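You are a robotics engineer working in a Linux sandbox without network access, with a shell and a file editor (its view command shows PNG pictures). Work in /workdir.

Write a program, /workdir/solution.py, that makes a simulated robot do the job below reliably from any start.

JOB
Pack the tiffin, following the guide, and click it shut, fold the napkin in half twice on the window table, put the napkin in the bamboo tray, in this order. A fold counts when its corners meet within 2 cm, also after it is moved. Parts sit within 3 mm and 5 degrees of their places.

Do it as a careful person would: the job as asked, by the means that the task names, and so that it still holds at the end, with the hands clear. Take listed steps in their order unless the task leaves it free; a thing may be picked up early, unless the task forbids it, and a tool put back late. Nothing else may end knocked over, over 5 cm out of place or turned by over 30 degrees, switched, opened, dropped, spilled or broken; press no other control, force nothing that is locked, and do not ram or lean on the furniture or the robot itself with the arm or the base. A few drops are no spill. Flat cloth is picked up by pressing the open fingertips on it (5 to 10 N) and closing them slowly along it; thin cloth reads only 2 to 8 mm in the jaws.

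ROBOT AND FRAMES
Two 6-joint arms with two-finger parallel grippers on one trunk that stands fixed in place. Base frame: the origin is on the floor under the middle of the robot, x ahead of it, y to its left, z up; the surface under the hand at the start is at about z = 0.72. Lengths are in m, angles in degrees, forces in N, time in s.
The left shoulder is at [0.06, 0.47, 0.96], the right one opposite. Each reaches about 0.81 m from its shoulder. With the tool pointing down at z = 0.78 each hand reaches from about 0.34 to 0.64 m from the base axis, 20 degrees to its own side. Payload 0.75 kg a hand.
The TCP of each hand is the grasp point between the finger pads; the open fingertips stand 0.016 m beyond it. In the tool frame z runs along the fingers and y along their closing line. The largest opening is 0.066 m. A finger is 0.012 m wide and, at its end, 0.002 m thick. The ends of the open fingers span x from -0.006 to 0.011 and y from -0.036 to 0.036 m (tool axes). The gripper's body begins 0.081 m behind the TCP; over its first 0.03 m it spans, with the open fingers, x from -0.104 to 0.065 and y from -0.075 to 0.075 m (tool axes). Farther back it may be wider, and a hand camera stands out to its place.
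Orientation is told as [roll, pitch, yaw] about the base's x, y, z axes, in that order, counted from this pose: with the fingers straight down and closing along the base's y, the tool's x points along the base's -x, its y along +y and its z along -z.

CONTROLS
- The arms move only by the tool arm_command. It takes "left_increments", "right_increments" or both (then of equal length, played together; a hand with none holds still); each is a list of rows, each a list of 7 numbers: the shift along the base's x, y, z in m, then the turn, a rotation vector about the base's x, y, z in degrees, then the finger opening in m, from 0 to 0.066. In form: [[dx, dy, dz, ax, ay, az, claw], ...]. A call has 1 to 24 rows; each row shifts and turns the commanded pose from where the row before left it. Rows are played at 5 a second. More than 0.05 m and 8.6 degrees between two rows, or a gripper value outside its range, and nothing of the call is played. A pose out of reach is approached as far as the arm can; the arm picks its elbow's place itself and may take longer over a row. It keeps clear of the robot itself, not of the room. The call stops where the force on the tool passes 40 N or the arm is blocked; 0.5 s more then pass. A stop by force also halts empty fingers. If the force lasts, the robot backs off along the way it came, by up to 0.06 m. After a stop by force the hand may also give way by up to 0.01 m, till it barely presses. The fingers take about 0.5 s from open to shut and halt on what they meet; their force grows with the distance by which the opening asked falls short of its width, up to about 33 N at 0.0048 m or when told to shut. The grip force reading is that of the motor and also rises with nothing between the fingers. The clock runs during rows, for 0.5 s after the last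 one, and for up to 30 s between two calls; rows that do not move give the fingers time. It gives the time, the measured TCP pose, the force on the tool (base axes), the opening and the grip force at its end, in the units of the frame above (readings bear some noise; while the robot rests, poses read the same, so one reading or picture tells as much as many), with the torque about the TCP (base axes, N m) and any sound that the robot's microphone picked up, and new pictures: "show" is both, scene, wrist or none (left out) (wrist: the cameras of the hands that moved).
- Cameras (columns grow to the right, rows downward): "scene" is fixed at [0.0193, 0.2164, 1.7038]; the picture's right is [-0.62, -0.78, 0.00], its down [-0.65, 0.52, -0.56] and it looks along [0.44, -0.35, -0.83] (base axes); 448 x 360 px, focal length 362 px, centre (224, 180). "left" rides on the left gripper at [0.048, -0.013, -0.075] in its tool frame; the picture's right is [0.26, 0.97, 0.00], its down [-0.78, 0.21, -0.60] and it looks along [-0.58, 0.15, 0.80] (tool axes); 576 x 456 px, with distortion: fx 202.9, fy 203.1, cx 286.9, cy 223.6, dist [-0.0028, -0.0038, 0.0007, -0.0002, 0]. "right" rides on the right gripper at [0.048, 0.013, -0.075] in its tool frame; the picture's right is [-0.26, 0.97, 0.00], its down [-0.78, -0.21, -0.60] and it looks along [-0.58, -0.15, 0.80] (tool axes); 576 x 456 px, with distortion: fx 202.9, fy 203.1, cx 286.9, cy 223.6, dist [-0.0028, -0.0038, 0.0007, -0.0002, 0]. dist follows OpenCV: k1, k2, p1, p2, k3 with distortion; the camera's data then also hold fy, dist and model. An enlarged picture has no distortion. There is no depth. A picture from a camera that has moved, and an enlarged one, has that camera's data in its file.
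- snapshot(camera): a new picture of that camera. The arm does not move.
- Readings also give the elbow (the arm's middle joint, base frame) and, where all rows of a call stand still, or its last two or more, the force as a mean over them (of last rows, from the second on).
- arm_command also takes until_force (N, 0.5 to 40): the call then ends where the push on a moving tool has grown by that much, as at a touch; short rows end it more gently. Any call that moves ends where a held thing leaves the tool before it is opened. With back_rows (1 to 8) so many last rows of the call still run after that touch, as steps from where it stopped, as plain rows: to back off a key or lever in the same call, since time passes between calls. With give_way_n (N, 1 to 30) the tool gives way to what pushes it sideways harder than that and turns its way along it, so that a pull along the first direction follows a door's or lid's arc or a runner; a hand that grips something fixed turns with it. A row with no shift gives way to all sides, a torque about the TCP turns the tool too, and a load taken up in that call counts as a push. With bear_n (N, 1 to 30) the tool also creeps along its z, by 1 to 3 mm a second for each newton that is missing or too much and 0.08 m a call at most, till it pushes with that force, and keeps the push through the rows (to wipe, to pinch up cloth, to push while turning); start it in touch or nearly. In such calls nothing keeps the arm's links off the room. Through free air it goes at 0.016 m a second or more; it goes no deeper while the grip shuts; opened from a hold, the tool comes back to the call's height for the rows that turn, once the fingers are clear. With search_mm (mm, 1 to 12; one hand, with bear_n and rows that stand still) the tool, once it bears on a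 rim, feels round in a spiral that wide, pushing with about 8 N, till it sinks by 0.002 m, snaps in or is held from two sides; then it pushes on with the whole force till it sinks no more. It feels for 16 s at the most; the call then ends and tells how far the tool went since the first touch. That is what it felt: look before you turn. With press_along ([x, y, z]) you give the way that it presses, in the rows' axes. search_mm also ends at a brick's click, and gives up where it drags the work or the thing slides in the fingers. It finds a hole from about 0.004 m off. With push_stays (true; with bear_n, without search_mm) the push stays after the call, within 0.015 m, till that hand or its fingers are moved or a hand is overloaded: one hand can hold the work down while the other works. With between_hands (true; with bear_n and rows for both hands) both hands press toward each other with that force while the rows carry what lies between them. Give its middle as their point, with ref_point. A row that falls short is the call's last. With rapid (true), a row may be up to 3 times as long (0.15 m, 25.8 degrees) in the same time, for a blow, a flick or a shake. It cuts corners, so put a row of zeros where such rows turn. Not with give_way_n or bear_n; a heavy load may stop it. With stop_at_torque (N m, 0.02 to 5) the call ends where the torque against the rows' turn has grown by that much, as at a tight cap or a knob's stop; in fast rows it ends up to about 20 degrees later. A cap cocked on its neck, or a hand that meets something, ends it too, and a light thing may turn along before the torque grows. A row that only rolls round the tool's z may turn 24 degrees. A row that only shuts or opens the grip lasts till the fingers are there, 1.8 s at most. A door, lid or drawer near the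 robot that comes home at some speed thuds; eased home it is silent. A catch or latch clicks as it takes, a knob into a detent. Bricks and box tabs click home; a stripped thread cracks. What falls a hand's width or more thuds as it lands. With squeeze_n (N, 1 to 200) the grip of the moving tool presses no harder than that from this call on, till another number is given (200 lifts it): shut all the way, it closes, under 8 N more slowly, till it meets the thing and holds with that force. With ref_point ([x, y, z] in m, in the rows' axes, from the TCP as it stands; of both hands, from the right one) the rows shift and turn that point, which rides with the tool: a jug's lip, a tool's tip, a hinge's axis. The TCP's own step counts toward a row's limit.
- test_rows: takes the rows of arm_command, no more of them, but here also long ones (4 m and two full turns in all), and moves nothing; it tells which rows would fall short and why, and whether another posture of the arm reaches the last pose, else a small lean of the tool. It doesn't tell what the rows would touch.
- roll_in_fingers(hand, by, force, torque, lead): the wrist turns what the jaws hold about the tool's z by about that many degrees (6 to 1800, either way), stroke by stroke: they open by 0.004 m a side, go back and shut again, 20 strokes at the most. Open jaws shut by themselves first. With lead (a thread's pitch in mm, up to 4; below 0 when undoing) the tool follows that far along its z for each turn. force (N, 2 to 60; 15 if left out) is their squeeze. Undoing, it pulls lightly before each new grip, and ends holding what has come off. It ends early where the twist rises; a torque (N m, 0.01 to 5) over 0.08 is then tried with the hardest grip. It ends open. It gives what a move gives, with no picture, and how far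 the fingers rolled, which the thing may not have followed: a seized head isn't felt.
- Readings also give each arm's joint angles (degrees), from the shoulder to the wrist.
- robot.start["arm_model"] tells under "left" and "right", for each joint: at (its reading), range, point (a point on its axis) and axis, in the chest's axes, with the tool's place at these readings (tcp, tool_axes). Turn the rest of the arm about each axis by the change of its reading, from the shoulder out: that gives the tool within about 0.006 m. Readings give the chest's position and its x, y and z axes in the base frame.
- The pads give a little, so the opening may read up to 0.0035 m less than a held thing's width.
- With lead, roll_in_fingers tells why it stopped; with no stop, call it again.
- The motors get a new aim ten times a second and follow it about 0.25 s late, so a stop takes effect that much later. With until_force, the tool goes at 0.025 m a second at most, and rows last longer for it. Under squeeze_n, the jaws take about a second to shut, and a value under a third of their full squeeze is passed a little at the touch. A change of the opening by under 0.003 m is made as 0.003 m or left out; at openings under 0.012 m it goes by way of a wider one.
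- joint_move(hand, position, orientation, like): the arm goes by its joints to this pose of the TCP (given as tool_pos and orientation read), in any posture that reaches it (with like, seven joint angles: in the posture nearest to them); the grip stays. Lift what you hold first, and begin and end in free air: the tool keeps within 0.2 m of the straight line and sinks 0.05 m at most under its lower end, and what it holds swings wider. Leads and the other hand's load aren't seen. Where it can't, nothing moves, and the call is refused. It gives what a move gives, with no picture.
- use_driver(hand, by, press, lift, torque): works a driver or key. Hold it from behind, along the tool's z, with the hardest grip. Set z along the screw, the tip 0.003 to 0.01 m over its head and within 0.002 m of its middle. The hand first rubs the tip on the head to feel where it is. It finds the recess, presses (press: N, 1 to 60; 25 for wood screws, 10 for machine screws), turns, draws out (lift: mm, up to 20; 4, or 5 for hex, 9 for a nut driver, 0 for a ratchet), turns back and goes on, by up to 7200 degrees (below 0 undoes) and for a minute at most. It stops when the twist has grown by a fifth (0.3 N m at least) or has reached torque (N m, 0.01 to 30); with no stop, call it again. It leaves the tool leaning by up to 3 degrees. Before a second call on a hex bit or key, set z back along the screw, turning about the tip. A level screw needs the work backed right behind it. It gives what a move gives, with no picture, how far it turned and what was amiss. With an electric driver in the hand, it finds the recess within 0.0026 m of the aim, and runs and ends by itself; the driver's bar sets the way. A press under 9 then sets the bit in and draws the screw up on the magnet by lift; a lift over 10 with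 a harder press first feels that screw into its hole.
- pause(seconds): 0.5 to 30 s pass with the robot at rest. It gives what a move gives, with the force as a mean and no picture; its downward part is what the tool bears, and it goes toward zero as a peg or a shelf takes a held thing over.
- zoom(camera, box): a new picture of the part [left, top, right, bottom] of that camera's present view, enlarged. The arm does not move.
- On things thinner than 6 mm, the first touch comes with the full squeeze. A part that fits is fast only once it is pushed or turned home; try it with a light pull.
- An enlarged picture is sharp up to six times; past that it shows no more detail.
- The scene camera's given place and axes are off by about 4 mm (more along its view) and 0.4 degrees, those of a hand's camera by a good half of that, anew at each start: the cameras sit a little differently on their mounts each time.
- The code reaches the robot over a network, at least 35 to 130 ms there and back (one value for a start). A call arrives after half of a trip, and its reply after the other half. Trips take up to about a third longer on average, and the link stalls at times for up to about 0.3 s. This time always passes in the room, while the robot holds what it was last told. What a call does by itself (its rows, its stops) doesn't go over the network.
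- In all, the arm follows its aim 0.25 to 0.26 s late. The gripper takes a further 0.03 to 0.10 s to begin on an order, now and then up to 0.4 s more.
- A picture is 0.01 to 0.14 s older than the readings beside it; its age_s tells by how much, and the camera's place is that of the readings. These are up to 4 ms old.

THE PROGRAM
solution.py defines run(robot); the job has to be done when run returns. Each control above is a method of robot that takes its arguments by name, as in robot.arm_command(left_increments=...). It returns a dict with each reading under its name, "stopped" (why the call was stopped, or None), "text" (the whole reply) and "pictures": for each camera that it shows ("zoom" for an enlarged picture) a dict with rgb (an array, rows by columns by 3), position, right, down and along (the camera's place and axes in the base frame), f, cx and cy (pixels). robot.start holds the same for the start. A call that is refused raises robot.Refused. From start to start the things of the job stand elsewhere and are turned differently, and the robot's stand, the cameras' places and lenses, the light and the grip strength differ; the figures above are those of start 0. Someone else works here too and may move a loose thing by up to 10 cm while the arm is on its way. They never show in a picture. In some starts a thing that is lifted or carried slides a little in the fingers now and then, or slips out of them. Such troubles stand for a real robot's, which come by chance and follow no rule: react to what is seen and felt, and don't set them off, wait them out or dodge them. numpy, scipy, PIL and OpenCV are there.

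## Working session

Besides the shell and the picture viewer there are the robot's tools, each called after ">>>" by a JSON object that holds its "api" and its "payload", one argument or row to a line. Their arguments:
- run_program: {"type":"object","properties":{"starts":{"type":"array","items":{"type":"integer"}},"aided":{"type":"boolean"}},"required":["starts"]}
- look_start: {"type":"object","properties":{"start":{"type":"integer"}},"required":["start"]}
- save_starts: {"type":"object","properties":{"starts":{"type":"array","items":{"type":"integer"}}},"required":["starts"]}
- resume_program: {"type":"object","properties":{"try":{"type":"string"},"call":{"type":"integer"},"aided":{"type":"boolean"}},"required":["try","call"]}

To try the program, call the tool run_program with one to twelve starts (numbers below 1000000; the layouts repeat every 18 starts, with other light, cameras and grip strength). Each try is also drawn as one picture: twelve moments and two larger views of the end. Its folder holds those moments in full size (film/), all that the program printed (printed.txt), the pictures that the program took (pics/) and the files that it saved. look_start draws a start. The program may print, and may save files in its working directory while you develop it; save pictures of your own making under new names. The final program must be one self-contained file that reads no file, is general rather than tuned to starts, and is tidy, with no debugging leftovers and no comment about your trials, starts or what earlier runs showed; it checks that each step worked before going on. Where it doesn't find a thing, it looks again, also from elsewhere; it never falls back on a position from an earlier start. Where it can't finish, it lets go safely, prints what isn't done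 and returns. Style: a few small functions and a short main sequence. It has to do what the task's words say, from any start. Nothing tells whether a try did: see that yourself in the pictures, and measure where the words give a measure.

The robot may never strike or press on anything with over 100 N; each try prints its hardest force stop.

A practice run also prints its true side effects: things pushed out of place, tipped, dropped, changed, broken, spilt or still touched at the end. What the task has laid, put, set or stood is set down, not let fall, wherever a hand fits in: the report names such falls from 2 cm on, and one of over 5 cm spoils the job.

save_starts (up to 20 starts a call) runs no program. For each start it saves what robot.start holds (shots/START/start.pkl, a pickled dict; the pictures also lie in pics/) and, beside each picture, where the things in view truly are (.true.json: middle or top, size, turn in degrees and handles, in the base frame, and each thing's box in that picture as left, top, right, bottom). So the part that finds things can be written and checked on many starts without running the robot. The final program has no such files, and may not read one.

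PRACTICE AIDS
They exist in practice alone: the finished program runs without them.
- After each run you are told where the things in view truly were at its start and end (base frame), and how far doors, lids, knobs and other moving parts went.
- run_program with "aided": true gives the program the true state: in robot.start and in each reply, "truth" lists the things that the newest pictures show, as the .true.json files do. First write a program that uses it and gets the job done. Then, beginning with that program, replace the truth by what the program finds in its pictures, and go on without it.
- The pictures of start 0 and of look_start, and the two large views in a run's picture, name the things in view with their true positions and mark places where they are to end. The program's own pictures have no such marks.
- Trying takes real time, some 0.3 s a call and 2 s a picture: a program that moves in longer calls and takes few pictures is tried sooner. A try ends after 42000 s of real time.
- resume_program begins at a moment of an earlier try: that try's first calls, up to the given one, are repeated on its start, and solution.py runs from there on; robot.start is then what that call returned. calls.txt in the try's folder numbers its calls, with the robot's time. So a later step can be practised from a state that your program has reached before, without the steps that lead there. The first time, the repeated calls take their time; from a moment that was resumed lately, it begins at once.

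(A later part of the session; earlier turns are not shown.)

View /workdir/v/a.png

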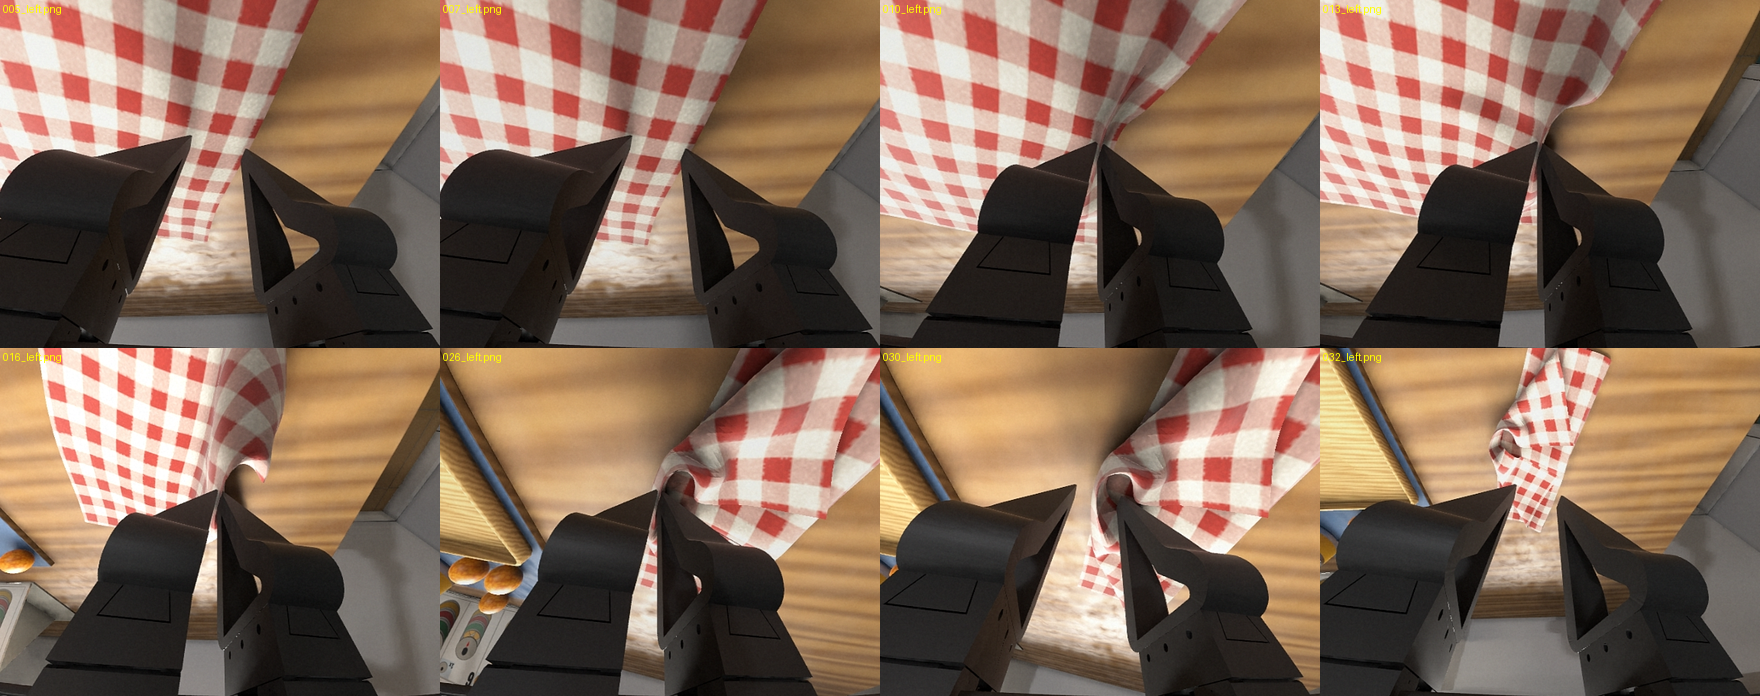

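```bash
cd /workdir
cat >> src/20_arm.py <<'E'


def together(ways, step=0.02):
    """Take both arms through their lists of poses, in step with each other."""
    last = {arm: (arm.pos, arm.rot) for arm in ways}
    poses = {arm: [] for arm in ways}
    for goals in zip(*ways.values()):
        legs = [(*last[arm], pos - last[arm][0], turn_between(last[arm][1], rot)) for arm, (pos, rot) in zip(ways, goals)]
        count = int(max(max(np.linalg.norm(shift) / step, np.linalg.norm(spin) / 0.11) for _, _, shift, spin in legs)) + 1
        for arm, (pos, rot, shift, spin) in zip(ways, legs):
            poses[arm] += [(pos + shift * k, turn(spin * k) @ rot) for k in np.arange(1, count + 1) / count]
        last = dict(zip(ways, goals))
    paths = {arm: arm.trace(poses[arm]) for arm in ways}
    if any(path is None for path in paths.values()):
        raise Trouble("the two arms cannot reach their way")
    plans = {arm: arm.rows(paths[arm]) for arm in ways}
    for first in range(0, len(poses[arm]), 24):
        reply = arm.robot.arm_command(**{f"{a.side}_increments": rows[first:first + 24] for a, (rows, _) in plans.items()})
        if reply["stopped"]:
            break
    for arm, (_, aim) in plans.items():
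        arm.read(reply)
        arm.lead = np.clip(aim - arm.q, -1.3 * arm.FRICTION, 1.3 * arm.FRICTION)
    return reply
E
cat >> t_common.py <<'E'
def corners(d):
    return np.array(d.true('napkin')[0]['own_corners'])
def nap(d,tag=''):
    o=d.true('napkin')[0]; print('   nap',tag,(np.array(o['own_corners'])*1e3).round().astype(int).tolist(),o['top_z'],o['lies_open'])
def calibL(d):
    L=d.L; V=[]
    for x,y,z,yaw,lean,w in [(0.36,0.02,0.96,-90,0,.066),(0.45,0.06,0.9,-120,0,.04),(0.33,-0.06,0.92,-50,15,.066),(0.33,0.0,0.95,0,0,.04),(0.35,0.05,0.97,-30,-10,.066)]:
        L.opening=w; L.move(np.array([x,y,z]),hand_pose(D(yaw),D(lean),D(yaw))); V.append(d.look(L,tag='left'))
    b,n,e=calibrate(L,V,d.board,[.0003,.0003,.001]); print('calibL',np.degrees(L.offsets),L.mount*1e3,n,e)
def mine(d,p):
    tb=d.true('blue board')[0]; p=np.array(p,float)
    return on_board(d.board,(p-at(tb['centre'],0))@turn(D(tb['yaw']+90)*UP))
E
cat > t3.py <<'E'
def run(robot):
    d=Dev(robot); L,R=d.L,d.R
    try:
        L.move(np.array([.35,.2,.95]),hand_pose(0))
        d.calib(); R.move(np.array([.3,-.5,.98]),hand_pose(0)); calibL(d)
        c=corners(d)
        for yaw in (0,60,90):
          for p in c[:2]:
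            L.move(at(p+[.02,0,0],.87),hand_pose(D(yaw))); d.look(L,tag='corner')
        L.move(np.array([.35,.2,.95]),hand_pose(0))
    finally: d.save()
E
cat t_common.py t3.py > t.py; ./build.sh t.py
```

```text
(no output)
```

>>> {"api": "run_program", "payload": {
  "starts": [14],
  "aided": true
}}

```text
start 14: the program crashed; ended at 61 s after 29 calls; force stops 0; side effects: none; picture: runs/012_start14/film.png
truly, at the start (base frame, m): yellow rice tin middle [0.58, -0.415, 0.752], turned -90.0 degrees; roti roll middle [0.344, -0.415, 0.739], turned 0.0 degrees; roti roll middle [0.401, -0.389, 0.739], turned -39.0 degrees; roti roll middle [0.464, -0.415, 0.739], turned 0.0 degrees; laddoo sweet middle [0.551, -0.205, 0.747], turned -90.0 degrees; laddoo sweet middle [0.551, -0.28, 0.747], turned -90.0 degrees; laddoo sweet middle [0.622, -0.187, 0.747], turned -172.0 degrees; laddoo sweet middle [0.607, -0.252, 0.747], turned 122.0 degrees; red tiffin tin middle [0.385, -0.552, 0.752], turned -90.0 degrees; green tiffin tin middle [0.47, -0.678, 0.755], turned -90.0 degrees; tiffin lid middle [0.57, -0.565, 0.744], turned -90.0 degrees; napkin middle [0.516, 0.141, 0.72], its own corners [[0.357, 0.246, 0.721], [0.407, -0.009, 0.721], [0.666, 0.039, 0.721], [0.615, 0.294, 0.722]], 100% lying open; tray top [0.417, -0.242, 0.733], turned -90.0 degrees; blue board middle [0.485, -0.44, 0.724], turned -90.0 degrees; bamboo tray middle [0.417, -0.242, 0.739], turned -90.0 degrees
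truly, at the end (base frame, m): yellow rice tin middle [0.58, -0.415, 0.752], turned -90.0 degrees; roti roll middle [0.344, -0.415, 0.739], turned 0.0 degrees; roti roll middle [0.401, -0.389, 0.739], turned -39.0 degrees; roti roll middle [0.464, -0.415, 0.739], turned 0.0 degrees; red tiffin tin middle [0.385, -0.552, 0.752], turned -90.0 degrees; green tiffin tin middle [0.47, -0.678, 0.755], turned -90.0 degrees; tiffin lid middle [0.57, -0.565, 0.744], turned -90.0 degrees; napkin middle [0.516, 0.141, 0.72], its own corners [[0.357, 0.246, 0.721], [0.407, -0.009, 0.721], [0.666, 0.039, 0.721], [0.615, 0.294, 0.722]], 100% lying open; tray top [0.417, -0.242, 0.733], turned -90.0 degrees; blue board middle [0.485, -0.44, 0.724], turned -90.0 degrees; bamboo tray middle [0.417, -0.242, 0.739], turned -90.0 degrees
calib [ 0.21 -0.38  0.24 -0.58 -2.04 -1.67] [-1.41 -1.61  0.84 -4.54  0.07 -0.31] 275 0.30905646740793297
calibL [-1.69 -0.52  1.    2.3   1.46  0.29] [-0.15  2.55  1.7   2.14  0.4  -1.25] 214 0.326923620023595
Traceback (most recent call last):
  File "solution.py", line 575, in run
    L.move(at(p+[.02,0,0],.87),hand_pose(D(yaw))); d.look(L,tag='corner')
    ~~~~~~^^^^^^^^^^^^^^^^^^^^^^^^^^^^^^^^^^^^^^^
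  File "solution.py", line 184, in move
    self.follow(self.line(pos, rot, step), **options)
    ~~~~~~~~~~~^^^^^^^^^^^^^^^^^^^^^^^^^^^^^^^^^^^^^^
  File "solution.py", line 175, in follow
    raise Trouble(f"the {self.side} arm cannot reach {np.round(poses[-1][0], 3)}")
<run_path>.Trouble: the left arm cannot reach [ 0.43 -0.01  0.87]
```

```bash
cd /workdir; ls runs/012_start14/pics/*.png; cat runs/012_start14/calls.txt | tail -20; python3 mont.py 4 440 $(ls runs/012_start14/pics/*left.png | tail -6)
```

```text
runs/012_start14/pics/000_left.png
runs/012_start14/pics/000_right.png
runs/012_start14/pics/000_scene.png
runs/012_start14/pics/003_right.png
runs/012_start14/pics/006_right.png
runs/012_start14/pics/008_right.png
runs/012_start14/pics/011_right.png
runs/012_start14/pics/015_right.png
runs/012_start14/pics/017_right.png
runs/012_start14/pics/023_left.png
runs/012_start14/pics/026_left.png
runs/012_start14/pics/030_left.png
runs/012_start14/pics/033_left.png
runs/012_start14/pics/035_left.png
runs/012_start14/pics/038_left.png
10 18.8 s arm_command
11 19.8 s arm_command
12 19.9 s snapshot
13 23.3 s arm_command
14 23.4 s snapshot
15 27.8 s arm_command
16 33.2 s arm_command
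17 36.0 s arm_command
18 36.1 s snapshot
19 39.9 s arm_command
20 40.0 s snapshot
21 45.6 s arm_command
22 48.6 s arm_command
23 48.7 s snapshot
24 53.5 s arm_command
25 53.6 s snapshot
26 57.2 s arm_command
27 57.3 s snapshot
28 60.7 s arm_command
29 60.8 s snapshot
```

View /workdir/v/a.png

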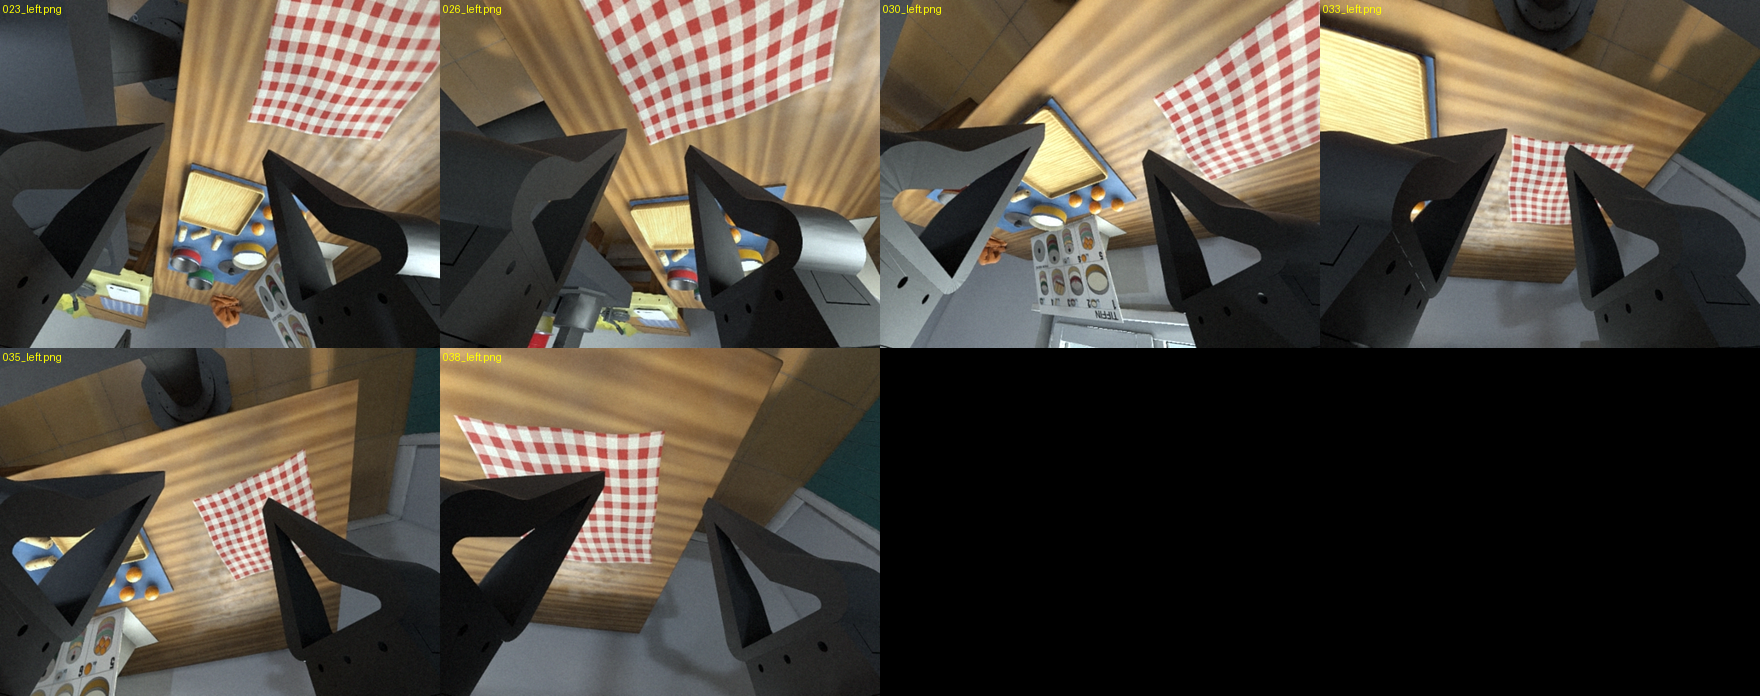

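```bash
cd /workdir; cp runs/012_start14/state.pkl data/s12.pkl; cat > off.py <<'E'
import pickle, numpy as np, cv2
exec(open('lib.py').read()); exec(open('t_common.py').read())
from mont import mont
class FakeRobot:
    def __init__(s,start): s.start=start
def load(f,start=0):
    st=pickle.load(open(f,'rb')); s0=pickle.load(open(f'shots/{start%18}/start.pkl','rb')); s0['arm_model']=st['model']
    d=Dev(FakeRobot(s0),f); d.views=[]
    for e in st['log']:
        A=d.R if e['side']=='right' else d.L; A.q=e['q']; A.width=e['width']; v=View(e['pic'],A); v.tag=e['tag']; v.truth=e['truth']; d.views.append(v)
    return d
def draw(v,pts,col=(0,255,0),im=None,r=2):
    im=np.uint8(np.clip(v.rgb,0,255)).copy() if im is None else im
    for p in v.project(np.array(pts,float).reshape(-1,3)):
        if abs(p).max()<2000: cv2.circle(im,tuple(np.int32(p*16)),r*16,col,1,cv2.LINE_AA,4)
    return im
def ortho(v,c,half,z=0.721,cell=0.0005,pts=()):
    P=Plan(c[:2],half,cell); im,seen=P.lay(v,v.rgb,z); im=np.uint8(np.clip(im,0,255)).copy()
    for p in pts:
        u=(np.array(p[:2])-P.xy[0,0])/cell; cv2.drawMarker(im,(int(round(u[1])),int(round(u[0]))),(0,255,0),cv2.MARKER_CROSS,9,1)
    return im[::-1,::-1].copy()
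E
cat > a.py <<'E'
exec(open('off.py').read())
d=load('data/s12.pkl',14); c=np.array([mine(d,p) for p in corners(d)])
mont([ortho(v,c.mean(0),.2,pts=c) for v in d.views if v.arm is d.L],cols=3,w=600)
E
python3 a.py
```

```text
(no output)
```

View /workdir/v/a.png

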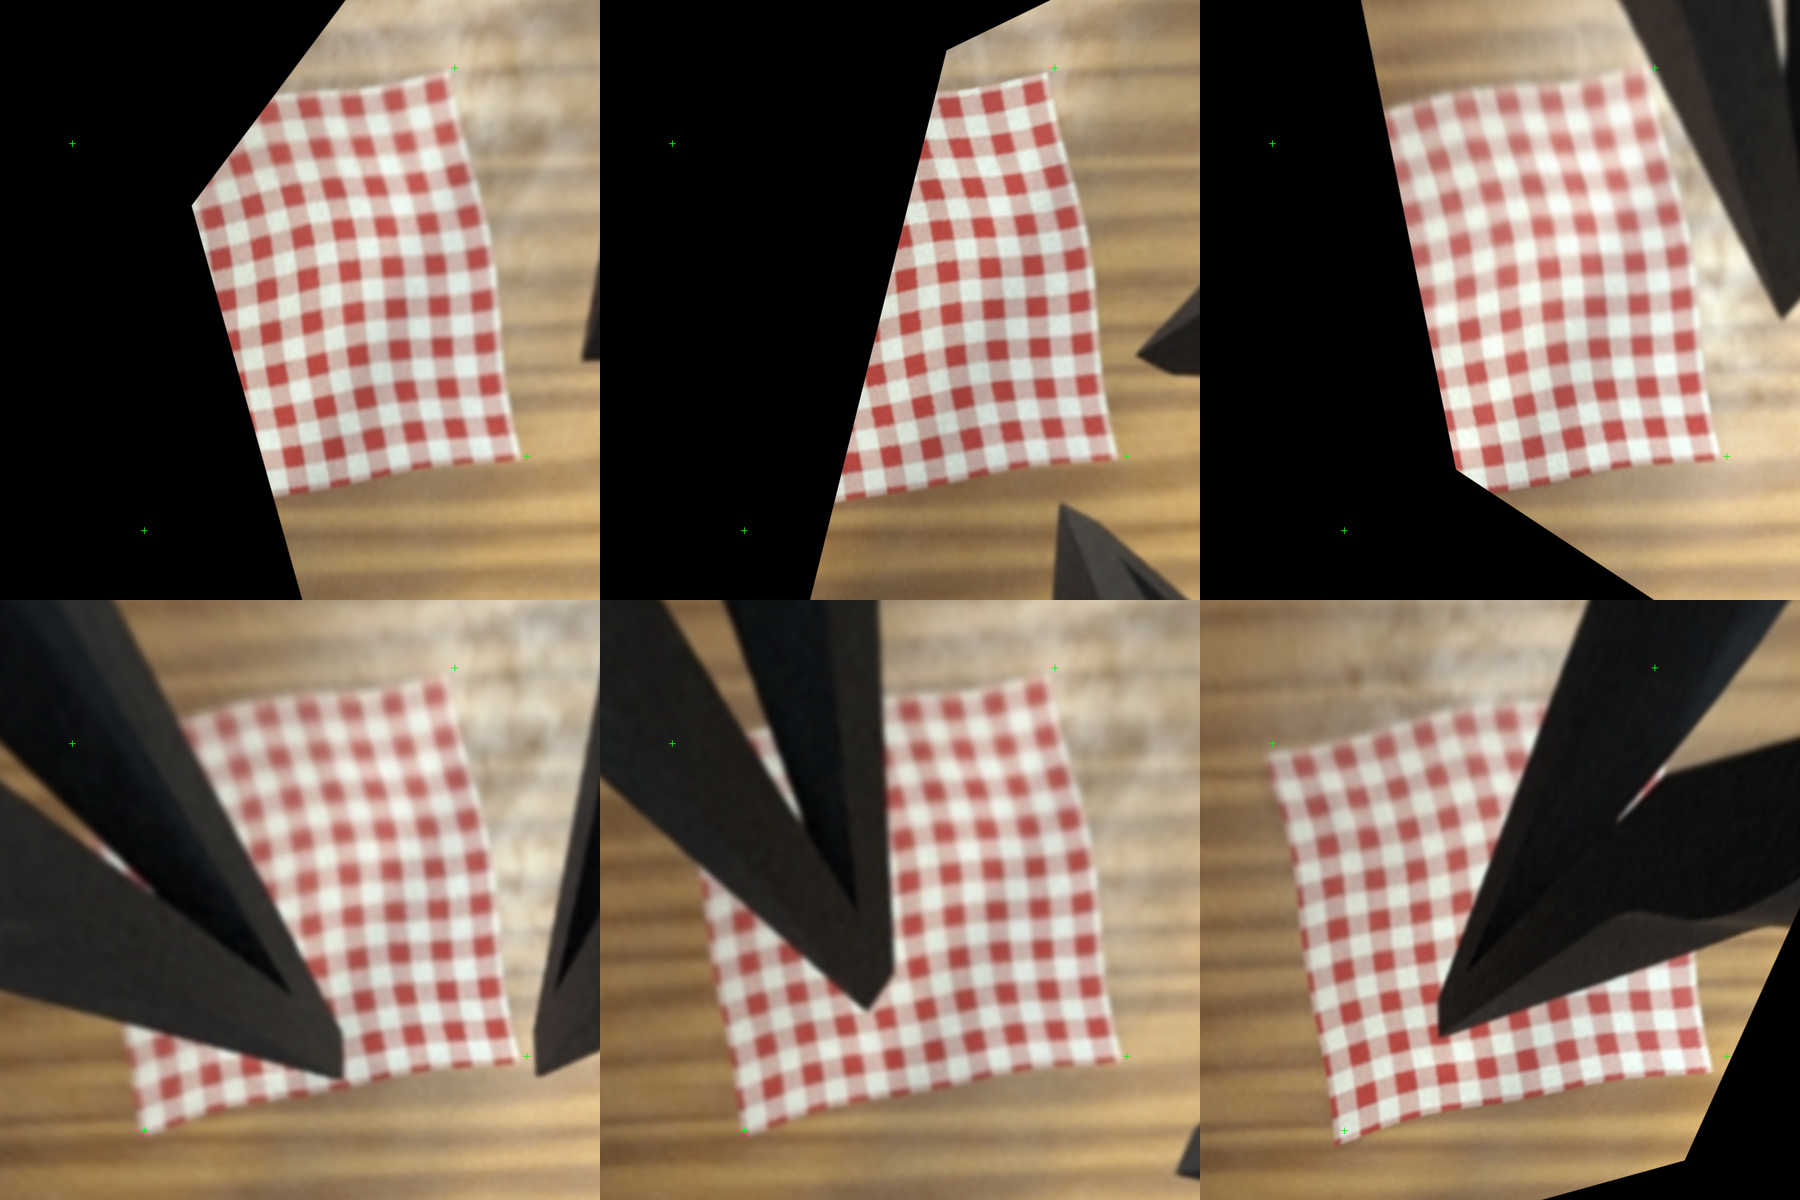

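```bash
cd /workdir; cat > a.py <<'E'
exec(open('off.py').read())
d=load('data/s12.pkl',14); R=d.R; R.offsets*=0
print(np.degrees(R.limits).T, np.degrees(R.zero)); print(R.points,R.tcp)
for r in (.5,.55,.57,.58,.59,.6,.605,.61,.62):
    q=R.posture(np.array([.06+r,-.47,.74]),hand_pose(0)); print(r,None if q is None else np.degrees(q))
E
python3 a.py
```

```text
[[-175. -104.    2. -175. -105. -175.]
 [ 175.   70.  178.  175.  126.  175.]] [ 1.46 -9.6  99.26  0.05 91.12  1.39]
[[ 0.06 -0.47  0.91]
 [ 0.06 -0.47  0.96]
 [ 0.07 -0.47  1.27]
 [ 0.27 -0.46  1.27]
 [ 0.37 -0.46  1.27]
 [ 0.37 -0.46  1.16]] [ 0.37 -0.46  1.07]
0.5 [-0.03 47.18 79.82 -0.   53.03 -0.07]
0.55 [-0.02 56.46 60.6  -0.   62.97 -0.07]
0.57 [-0.02 61.34 50.59 -0.   68.11 -0.07]
0.58 [-0.02 64.31 44.51 -0.   71.22 -0.07]
0.59 [-0.02 67.94 37.11 -0.   74.99 -0.07]
0.6 None
0.605 None
0.61 None
0.62 None
```

```bash
cd /workdir; cat > a.py <<'E'
exec(open('off.py').read())
d=load('data/s12.pkl',14); R=d.R; R.offsets*=0
for z in (.735,.76,.8,.85,.9,1.0):
  o=[]
  for lean in (0,10,20,30,40,45,50,60):
    best=0
    for r in np.arange(.5,.82,.005):
        q=R.posture(np.array([.06+r,-.47,z]),hand_pose(0,D(lean),0),margin=D(2))
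        if q is not None and q[2]>D(25): best=r
    o.append(round(float(best),3))
  print(z,o)
E
python3 a.py
```

```text
0.735 [0.585, 0.62, 0.65, 0.675, 0.695, 0.705, 0.71, 0.71]
0.76 [0.59, 0.625, 0.66, 0.685, 0.71, 0.715, 0.72, 0.725]
0.8 [0.595, 0.63, 0.665, 0.695, 0.72, 0.73, 0.735, 0.745]
0.85 [0.59, 0.625, 0.66, 0.695, 0.725, 0.74, 0.75, 0.765]
0.9 [0.58, 0.62, 0.655, 0.69, 0.72, 0.735, 0.75, 0.77]
1.0 [0.55, 0.585, 0.62, 0.66, 0.695, 0.71, 0.73, 0.755]
```

```bash
cd /workdir
python3 - <<'E'
import re
s=open('/workdir/src/20_arm.py').read()
s=s.replace('''    def rows(self, path):''','''    def reaching(self, pos, yaw, least=0.0):
        """The pose at pos with this yaw, leaning away from the shoulder no more than the reach asks."""
        for lean in np.arange(least, 1.0, 0.04):
            rot = hand_pose(yaw, lean, bearing(pos - self.shoulder))
            q = self.posture(pos, rot, margin=0.07)
            if q is not None and q[2] > 0.6:
                break
        return pos, rot

    def rows(self, path):''')
open('/workdir/src/20_arm.py','w').write(s)
E
cat > t3.py <<'E'
def pinch(d,A,corner,u,v,yaw,w=0.024,out=0.001,inset=0.008):
    """u: inward along closing, v: inward across"""
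    g,rot=A.reaching(at(corner+u*(w/2+out)+v*inset,TABLE_Z+TIP),yaw); g=g-rot[:,0]*0.004
    A.opening=w; A.move(g+[0,0,.05],rot); A.move(g+[0,0,.006],rot,step=.015,within=.0015); d.look(A)
    A.send([[0]*6+[w]]*5,bear_n=7); d.st('press',A)
    A.grip(0.0,rows=8,bear_n=7); d.st('shut',A); d.look(A); nap(d)
    A.move(A.pos+[0,0,.015],rot,within=.003); d.look(A); nap(d); d.st('up',A)
def run(robot):
    d=Dev(robot,'/workdir/data/s12.pkl'); L,R=d.L,d.R
    def P(x,y,z): return np.array([x,y,z])
    def shot(tag): d.scene(P(.4,.05,.8),.25); nap(d,tag); print('     L',L.pos*1e3,L.width,'R',R.pos*1e3,R.width,L.reply['stopped'])
    try:
        c=corners(d); nap(d); near=sorted(range(4),key=lambda i:c[i][0])[:2]; l,r=sorted(near,key=lambda i:-c[i][1])
        v=unit(at(c[r]-c[l],0)); u=np.cross(UP,v); yaw=bearing(u)+np.pi/2
        pinch(d,L,c[l],u,v,yaw); R.move(P(.38,-.1,.9),hand_pose(yaw)); pinch(d,R,c[r],u,-v,yaw); shot('pinched')
        W=gap(L.pos,R.pos); m=(L.pos+R.pos)/2; print(W)
        def bar(m,a):
            s=heading(a+np.pi/2)*W/2
            return L.reaching(m+s,a+np.pi/2),R.reaching(m-s,a+np.pi/2)
        def go(*ms,step=.02):
            b=[bar(*x) for x in ms]; together({L:[x[0] for x in b],R:[x[1] for x in b]},step)
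        a0=bearing(u)
        go((at(m+u*.02,.82),a0),(P(.40,.1,.99),0)); shot('hang')
        go(*[(P(.385,.1,.995),D(a)) for a in (-30,-60,-90)]); shot('turned')
        go((P(.385,.06,.96),D(-90)),(P(.385,.0,.90),D(-90))); shot('lay')
        go((P(.385,-.07,.84),D(-90))); shot('laid')
        c=corners(d); far=[i for i in range(4) if i not in near]; fl,fr=sorted(far,key=lambda i:-c[i][0])
        e=at((c[fl]+c[fr])/2,.745); 
        go((at(e+[0,-.12,0],.84),D(-90)),(at(e+[0,-.06,0],.80),D(-90))); shot('over'); d.look(L); d.look(R)
        c=corners(d)
        together({L:[L.reaching(at(c[fl]+[-.008,-.008,0],.745),0)],R:[R.reaching(at(c[fr]+[.008,-.008,0],.745),0)]},.012); shot('down'); d.look(L); d.look(R)
        L.grip(.02,rows=3); R.grip(.02,rows=3); shot('open')
        together({L:[(L.pos+[0,.01,.1],L.rot)],R:[(R.pos+[0,.01,.1],R.rot)]}); shot('done'); d.look(L); d.look(R)
    finally: d.save()
E
cat t_common.py t3.py > t.py; ./build.sh t.py
```

```text
(no output)
```

>>> {"api": "resume_program", "payload": {
  "try": "012_start14",
  "call": 29,
  "aided": true
}}

```text
start 14: the program crashed; ended at 61 s after 0 calls; force stops 0; side effects: none; picture: runs/013_start14/film.png
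truly, at the start (base frame, m): yellow rice tin middle [0.58, -0.415, 0.752], turned -90.0 degrees; roti roll middle [0.344, -0.415, 0.739], turned 0.0 degrees; roti roll middle [0.401, -0.389, 0.739], turned -39.0 degrees; roti roll middle [0.464, -0.415, 0.739], turned 0.0 degrees; laddoo sweet middle [0.551, -0.205, 0.747], turned -90.0 degrees; laddoo sweet middle [0.551, -0.28, 0.747], turned -90.0 degrees; laddoo sweet middle [0.622, -0.187, 0.747], turned -172.0 degrees; laddoo sweet middle [0.607, -0.252, 0.747], turned 122.0 degrees; red tiffin tin middle [0.385, -0.552, 0.752], turned -90.0 degrees; green tiffin tin middle [0.47, -0.678, 0.755], turned -90.0 degrees; tiffin lid middle [0.57, -0.565, 0.744], turned -90.0 degrees; napkin middle [0.516, 0.141, 0.72], its own corners [[0.357, 0.246, 0.721], [0.407, -0.009, 0.721], [0.666, 0.039, 0.721], [0.615, 0.294, 0.722]], 100% lying open; tray top [0.417, -0.242, 0.733], turned -90.0 degrees; blue board middle [0.485, -0.44, 0.724], turned -90.0 degrees; bamboo tray middle [0.417, -0.242, 0.739], turned -90.0 degrees
truly, at the end (base frame, m): yellow rice tin middle [0.58, -0.415, 0.752], turned -90.0 degrees; roti roll middle [0.344, -0.415, 0.739], turned 0.0 degrees; roti roll middle [0.401, -0.389, 0.739], turned -39.0 degrees; roti roll middle [0.464, -0.415, 0.739], turned 0.0 degrees; red tiffin tin middle [0.385, -0.552, 0.752], turned -90.0 degrees; green tiffin tin middle [0.47, -0.678, 0.755], turned -90.0 degrees; tiffin lid middle [0.57, -0.565, 0.744], turned -90.0 degrees; napkin middle [0.516, 0.141, 0.72], its own corners [[0.357, 0.246, 0.721], [0.407, -0.009, 0.721], [0.666, 0.039, 0.721], [0.615, 0.294, 0.722]], 100% lying open; tray top [0.417, -0.242, 0.733], turned -90.0 degrees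; blue board middle [0.485, -0.44, 0.724], turned -90.0 degrees; bamboo tray middle [0.417, -0.242, 0.739], turned -90.0 degrees
   nap  [[357, 246, 721], [407, -9, 721], [666, 39, 721], [615, 294, 722]] 0.722 1.0
Traceback (most recent call last):
  File "solution.py", line 590, in run
    pinch(d,L,c[l],u,v,yaw); R.move(P(.38,-.1,.9),hand_pose(yaw)); pinch(d,R,c[r],u,-v,yaw); shot('pinched')
    ~~~~~^^^^^^^^^^^^^^^^^^
  File "solution.py", line 579, in pinch
    A.opening=w; A.move(g+[0,0,.05],rot); A.move(g+[0,0,.006],rot,step=.015,within=.0015); d.look(A)
                 ~~~~~~^^^^^^^^^^^^^^^^^
  File "solution.py", line 193, in move
    self.follow(self.line(pos, rot, step), **options)
    ~~~~~~~~~~~^^^^^^^^^^^^^^^^^^^^^^^^^^^^^^^^^^^^^^
  File "solution.py", line 184, in follow
    raise Trouble(f"the {self.side} arm cannot reach {np.round(poses[-1][0], 3)}")
<run_path>.Trouble: the left arm cannot reach [0.37 0.24 0.79]
```

```bash
cd /workdir; cat > a.py <<'E'
exec(open('off.py').read())
d=load('data/s12.pkl',14); R=d.R; L=d.L
print(L.axes,R.axes,np.degrees(L.limits).T,np.degrees(L.zero))
print(L.forward(L.q)[2][3:,5], L.rot[:,2], R.forward(R.q)[2][3:,5], R.rot[:,2])
print(np.degrees(L.q),np.degrees(L.posture(np.array([.37,.24,.79]),hand_pose(D(101)))))
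E
python3 a.py
```

```text
[[ 0.    0.   -1.  ]
 [ 0.84  0.54  0.  ]
 [ 0.84  0.54  0.  ]
 [-0.53  0.83 -0.2 ]
 [ 0.84  0.54 -0.  ]
 [ 0.01 -0.01  1.  ]] [[ 0.    0.    1.  ]
 [-0.03  1.    0.  ]
 [-0.03  1.    0.  ]
 [ 1.    0.03  0.01]
 [-0.03  1.    0.  ]
 [-0.01  0.   -1.  ]] [[-175. -104.    2. -175. -105. -175.]
 [ 175.   70.  178.  175.  126.  175.]] [ 57.35  43.59  34.97   0.17 102.48  56.94]
[-0.04 -0.01  1.  ] [-0.01  0.   -1.  ] [-0.01 -0.02 -1.  ] [ 0.03 -0.01 -1.  ]
[ 36.71  15.86 106.73  -2.15  55.89  35.13] [ 36.59  24.78 111.79   0.05  43.39 137.51]
```

```bash
cd /workdir; python3 - <<'E'
s=open('/workdir/src/20_arm.py').read()
s=s.replace("roll = 0.0 if goal is None else goal[5] - self.q[5] - self.offsets[5]","roll = 0.0 if goal is None else (goal - self.q - self.offsets)[5] * (self.axes[5] @ self.tool[:, 2])")
open('/workdir/src/20_arm.py','w').write(s)
E
cat > dry.py <<'E'
"""kinematic dry run: python3 dry.py start [state.pkl]  (runs solution.py against a perfect arm, blank pictures)"""
import sys,pickle,copy,numpy as np,runpy,os,json
from scipy.spatial.transform import Rotation as Rot
G=runpy.run_path('solution.py'); Arm=G['Arm']
class Robot:
    Refused=Exception
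    def __init__(s,start,state=None):
        s.start=pickle.load(open(f'/workdir/shots/{start%18}/start.pkl','rb')); s.t=0; s.calls=0
        s.start['truth']=json.load(open(f'/workdir/shots/{start%18}/pics/000_scene.true.json'))['things']
        if state:
            st=pickle.load(open(state,'rb')); s.start['arm_model']=st['model']; s.start.pop('truth')
        s.A={k:Arm(s,k) for k in('left','right')}
        if state:
            for e in st['log']: s.A[e['side']].q=e['q']
        s.cmd={k:a.forward(a.q)[:2] for k,a in s.A.items()}; s.w={k:.066 for k in s.A}; s.start.update(s.reply())
    def reply(s):
        r=dict(stopped=None,text='',t=s.t,pictures=dict(s.start['pictures']))
        for k,a in s.A.items():
            p,R,_=a.forward(a.q); q=np.zeros(7); q[a.JOINTS]=np.degrees(a.q)
            r.update({k+'_tool_pos':p,k+'_orientation':Rot.from_matrix(R@G['DOWN_POSE']).as_euler('xyz',degrees=True),k+'_joint angles':q,k+'_width':max(s.w[k],.002),k+'_ft_force':[0,0,0],k+'_grip_force':0})
        return r
    def arm_command(s,**o):
        s.calls+=1; n=0
        for k,a in s.A.items():
            rows=o.get(k+'_increments',[]); assert len(rows)<=24; n=max(n,len(rows))
            for row in rows:
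                assert np.linalg.norm(row[:3])<=.05 and np.linalg.norm(row[3:6])<=8.6 and 0<=row[6]<=.066,row
                p,R=s.cmd[k]; s.cmd[k]=(p+row[:3],Rot.from_rotvec(row[3:6],degrees=True).as_matrix()@R); s.w[k]=row[6]
                q=a.inverse(*s.cmd[k],a.q)
                if q is not None: a.q=a.q+np.sign(q-a.q)*np.maximum(np.abs(q-a.q)-a.FRICTION,0)
        s.t+=n*.2+.6; return s.reply()
    def snapshot(s,camera): return s.reply()
    def zoom(s,camera,box): return s.reply()
r=Robot(int(sys.argv[1]),sys.argv[2] if len(sys.argv)>2 else None); os.makedirs('/tmp/dry',exist_ok=True); os.chdir('/tmp/dry')
G['run'](r); print('dry ok',r.t,r.calls)
E
./build.sh t.py; python3 dry.py 14 data/s12.pkl 2>&1 | grep -v nap | tail -30
```

```text
press pos [370.5 244.6 742. ] tilt [-0.  0.] F [0 0 0] w 0.024 gf 0 None ['']
shut pos [370.5 244.6 742. ] tilt [-0.  0.] F [0 0 0] w 0.002 gf 0 None ['']
up pos [370.5 244.6 757. ] tilt [-0.  0.] F [0 0 0] w 0.002 gf 0 None ['']
press pos [417.5   5.3 742.2] tilt [2.8 3.7] F [0 0 0] w 0.024 gf 0 None ['']
shut pos [417.5   5.3 742.2] tilt [2.8 3.7] F [0 0 0] w 0.002 gf 0 None ['']
up pos [417.4   5.3 757.2] tilt [2.8 3.6] F [0 0 0] w 0.002 gf 0 None ['']
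     L [370.48 244.62 756.98] 0.002 R [417.44   5.27 757.21] 0.002 None
0.24391264783198333
     L [399.97 221.95 990.  ] 0.002 R [399.97 -22.   989.99] 0.002 None
     L [506.95 100.02 995.  ] 0.002 R [263.01  99.92 994.86] 0.002 None
     L [506.95   0.02 900.  ] 0.002 R [263.03  -0.03 900.  ] 0.002 None
     L [506.94 -69.97 840.  ] 0.002 R [263.04 -70.03 840.  ] 0.002 None
Traceback (most recent call last):
  File "/workdir/dry.py", line 35, in <module>
    G['run'](r); print('dry ok',r.t,r.calls)
    ~~~~~~~~^^^
  File "solution.py", line 604, in run
    go((at(e+[0,-.12,0],.84),D(-90)),(at(e+[0,-.06,0],.80),D(-90))); shot('over'); d.look(L); d.look(R)
    ~~^^^^^^^^^^^^^^^^^^^^^^^^^^^^^^^^^^^^^^^^^^^^^^^^^^^^^^^^^^^^^
  File "solution.py", line 596, in go
    b=[bar(*x) for x in ms]; together({L:[x[0] for x in b],R:[x[1] for x in b]},step)
                             ~~~~~~~~^^^^^^^^^^^^^^^^^^^^^^^^^^^^^^^^^^^^^^^^^^^^^^^^
  File "solution.py", line 219, in together
    raise Trouble("the two arms cannot reach their way")
<run_path>.Trouble: the two arms cannot reach their way
```

>>> {"api": "resume_program", "payload": {
  "try": "012_start14",
  "call": 29,
  "aided": true
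}}

```text
start 14: the program crashed; ended at 107 s after 28 calls; force stops 0; side effects: tf napkin is still touched; picture: runs/014_start14/film.png
truly, at the start (base frame, m): yellow rice tin middle [0.58, -0.415, 0.752], turned -90.0 degrees; roti roll middle [0.344, -0.415, 0.739], turned 0.0 degrees; roti roll middle [0.401, -0.389, 0.739], turned -39.0 degrees; roti roll middle [0.464, -0.415, 0.739], turned 0.0 degrees; laddoo sweet middle [0.551, -0.205, 0.747], turned -90.0 degrees; laddoo sweet middle [0.551, -0.28, 0.747], turned -90.0 degrees; laddoo sweet middle [0.622, -0.187, 0.747], turned -172.0 degrees; laddoo sweet middle [0.607, -0.252, 0.747], turned 122.0 degrees; red tiffin tin middle [0.385, -0.552, 0.752], turned -90.0 degrees; green tiffin tin middle [0.47, -0.678, 0.755], turned -90.0 degrees; tiffin lid middle [0.57, -0.565, 0.744], turned -90.0 degrees; napkin middle [0.516, 0.141, 0.72], its own corners [[0.357, 0.246, 0.721], [0.407, -0.009, 0.721], [0.666, 0.039, 0.721], [0.615, 0.294, 0.722]], 100% lying open; tray top [0.417, -0.242, 0.733], turned -90.0 degrees; blue board middle [0.485, -0.44, 0.724], turned -90.0 degrees; bamboo tray middle [0.417, -0.242, 0.739], turned -90.0 degrees
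truly, at the end (base frame, m): yellow rice tin middle [0.58, -0.415, 0.752], turned -90.0 degrees; roti roll middle [0.344, -0.415, 0.739], turned 0.0 degrees; roti roll middle [0.401, -0.389, 0.739], turned -39.0 degrees; roti roll middle [0.464, -0.415, 0.739], turned 0.0 degrees; laddoo sweet middle [0.551, -0.205, 0.747], turned -90.0 degrees; laddoo sweet middle [0.551, -0.28, 0.747], turned -90.0 degrees; laddoo sweet middle [0.622, -0.187, 0.747], turned -172.0 degrees; laddoo sweet middle [0.607, -0.252, 0.747], turned 122.0 degrees; red tiffin tin middle [0.385, -0.552, 0.752], turned -90.0 degrees; green tiffin tin middle [0.47, -0.678, 0.755], turned -90.0 degrees; tiffin lid middle [0.57, -0.565, 0.744], turned -90.0 degrees; napkin middle [0.504, 0.149, 0.721], its own corners [[0.377, 0.247, 0.733], [0.396, 0.002, 0.721], [0.654, 0.047, 0.721], [0.602, 0.302, 0.722]], 100% lying open; tray top [0.417, -0.242, 0.733], turned -90.0 degrees; bamboo tray middle [0.417, -0.242, 0.739], turned -90.0 degrees
   nap  [[357, 246, 721], [407, -9, 721], [666, 39, 721], [615, 294, 722]] 0.722 1.0
press pos [372.1 243.2 736.8] tilt [ 0.4 -0.6] F [-4.3  3.  16. ] w 0.0236 gf 0.0 None []
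shut pos [373.  243.8 736.9] tilt [ 0.5 -0.6] F [ 0.3 -0.4 10.9] w 0.008 gf 11.9 None []
   nap  [[374, 249, 720], [403, -7, 721], [662, 42, 721], [608, 297, 722]] 0.728 1.0
   nap  [[377, 246, 731], [396, -2, 721], [655, 47, 721], [601, 302, 722]] 0.739 1.0
up pos [373.1 243.4 751.1] tilt [-0.   0.2] F [ 5.3 -5.7 -6.8] w 0.0016 gf 32.9 None []
press pos [418.2   6.3 743.7] tilt [2.9 3.6] F [ -7.8 -10.4  12.3] w 0.024 gf 0.7 None []
shut pos [418.6   8.6 742.9] tilt [3.3 4.1] F [-1.  -1.5 10.8] w 0.0016 gf 0.0 None []
   nap  [[377, 247, 733], [408, 6, 720], [654, 47, 721], [602, 302, 722]] 0.741 1.0
   nap  [[377, 247, 733], [396, 2, 721], [654, 47, 721], [602, 302, 722]] 0.741 1.0
up pos [419.3  10.4 759.9] tilt [3. 4.] F [13.5 19.4 -5.9] w 0.0 gf 25.6 None []
Traceback (most recent call last):
  File "solution.py", line 590, in run
    pinch(d,L,c[l],u,v,yaw); R.move(P(.38,-.1,.9),hand_pose(yaw)); pinch(d,R,c[r],u,-v,yaw); shot('pinched')
                                                                                             ~~~~^^^^^^^^^^^
  File "solution.py", line 586, in shot
    def shot(tag): d.scene(P(.4,.05,.8),.25); nap(d,tag); print('     L',L.pos*1e3,L.width,'R',R.pos*1e3,R.width,L.reply['stopped'])
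                   ~~~~~~~^^^^^^^^^^^^^^^^^^
  File "solution.py", line 546, in scene
    v=View(s.robot.start['pictures']['scene']) if not hasattr(s,'sv') else s.sv; u=v.project(np.array(P)); h=half*v.f/np.linalg.norm(v.pos-P)
           ~~~~~~~~~~~~~~~~~~~~~~~~~^^^^^^^^^
KeyError: 'scene'
```

```bash
cd /workdir; python3 - <<'E'
s=open('/workdir/t_common.py').read()
s=s.replace("v=View(s.robot.start['pictures']['scene']) if not hasattr(s,'sv') else s.sv;","s.sv=v=View(s.robot.snapshot(camera='scene')['pictures']['scene']) if not hasattr(s,'sv') else s.sv;")
open('/workdir/t_common.py','w').write(s)
s=open('/workdir/t3.py').read()
s=s.replace("A.grip(0.0,rows=8,bear_n=7);","A.opening=0; A.send([[0]*6+[x] for x in np.r_[np.linspace(w,0,7)[1:],0,0,0,0]],bear_n=7);")
s=s.replace("pinch(d,R,c[r],u,-v,yaw)","c=corners(d); pinch(d,R,c[r],u,-v,yaw)")
open('/workdir/t3.py','w').write(s)
E
cat t_common.py t3.py > t.py; ./build.sh t.py; python3 mont.py 3 576 $(ls runs/014_start14/pics/*t.png | tail -6)
```

```text
(no output)
```

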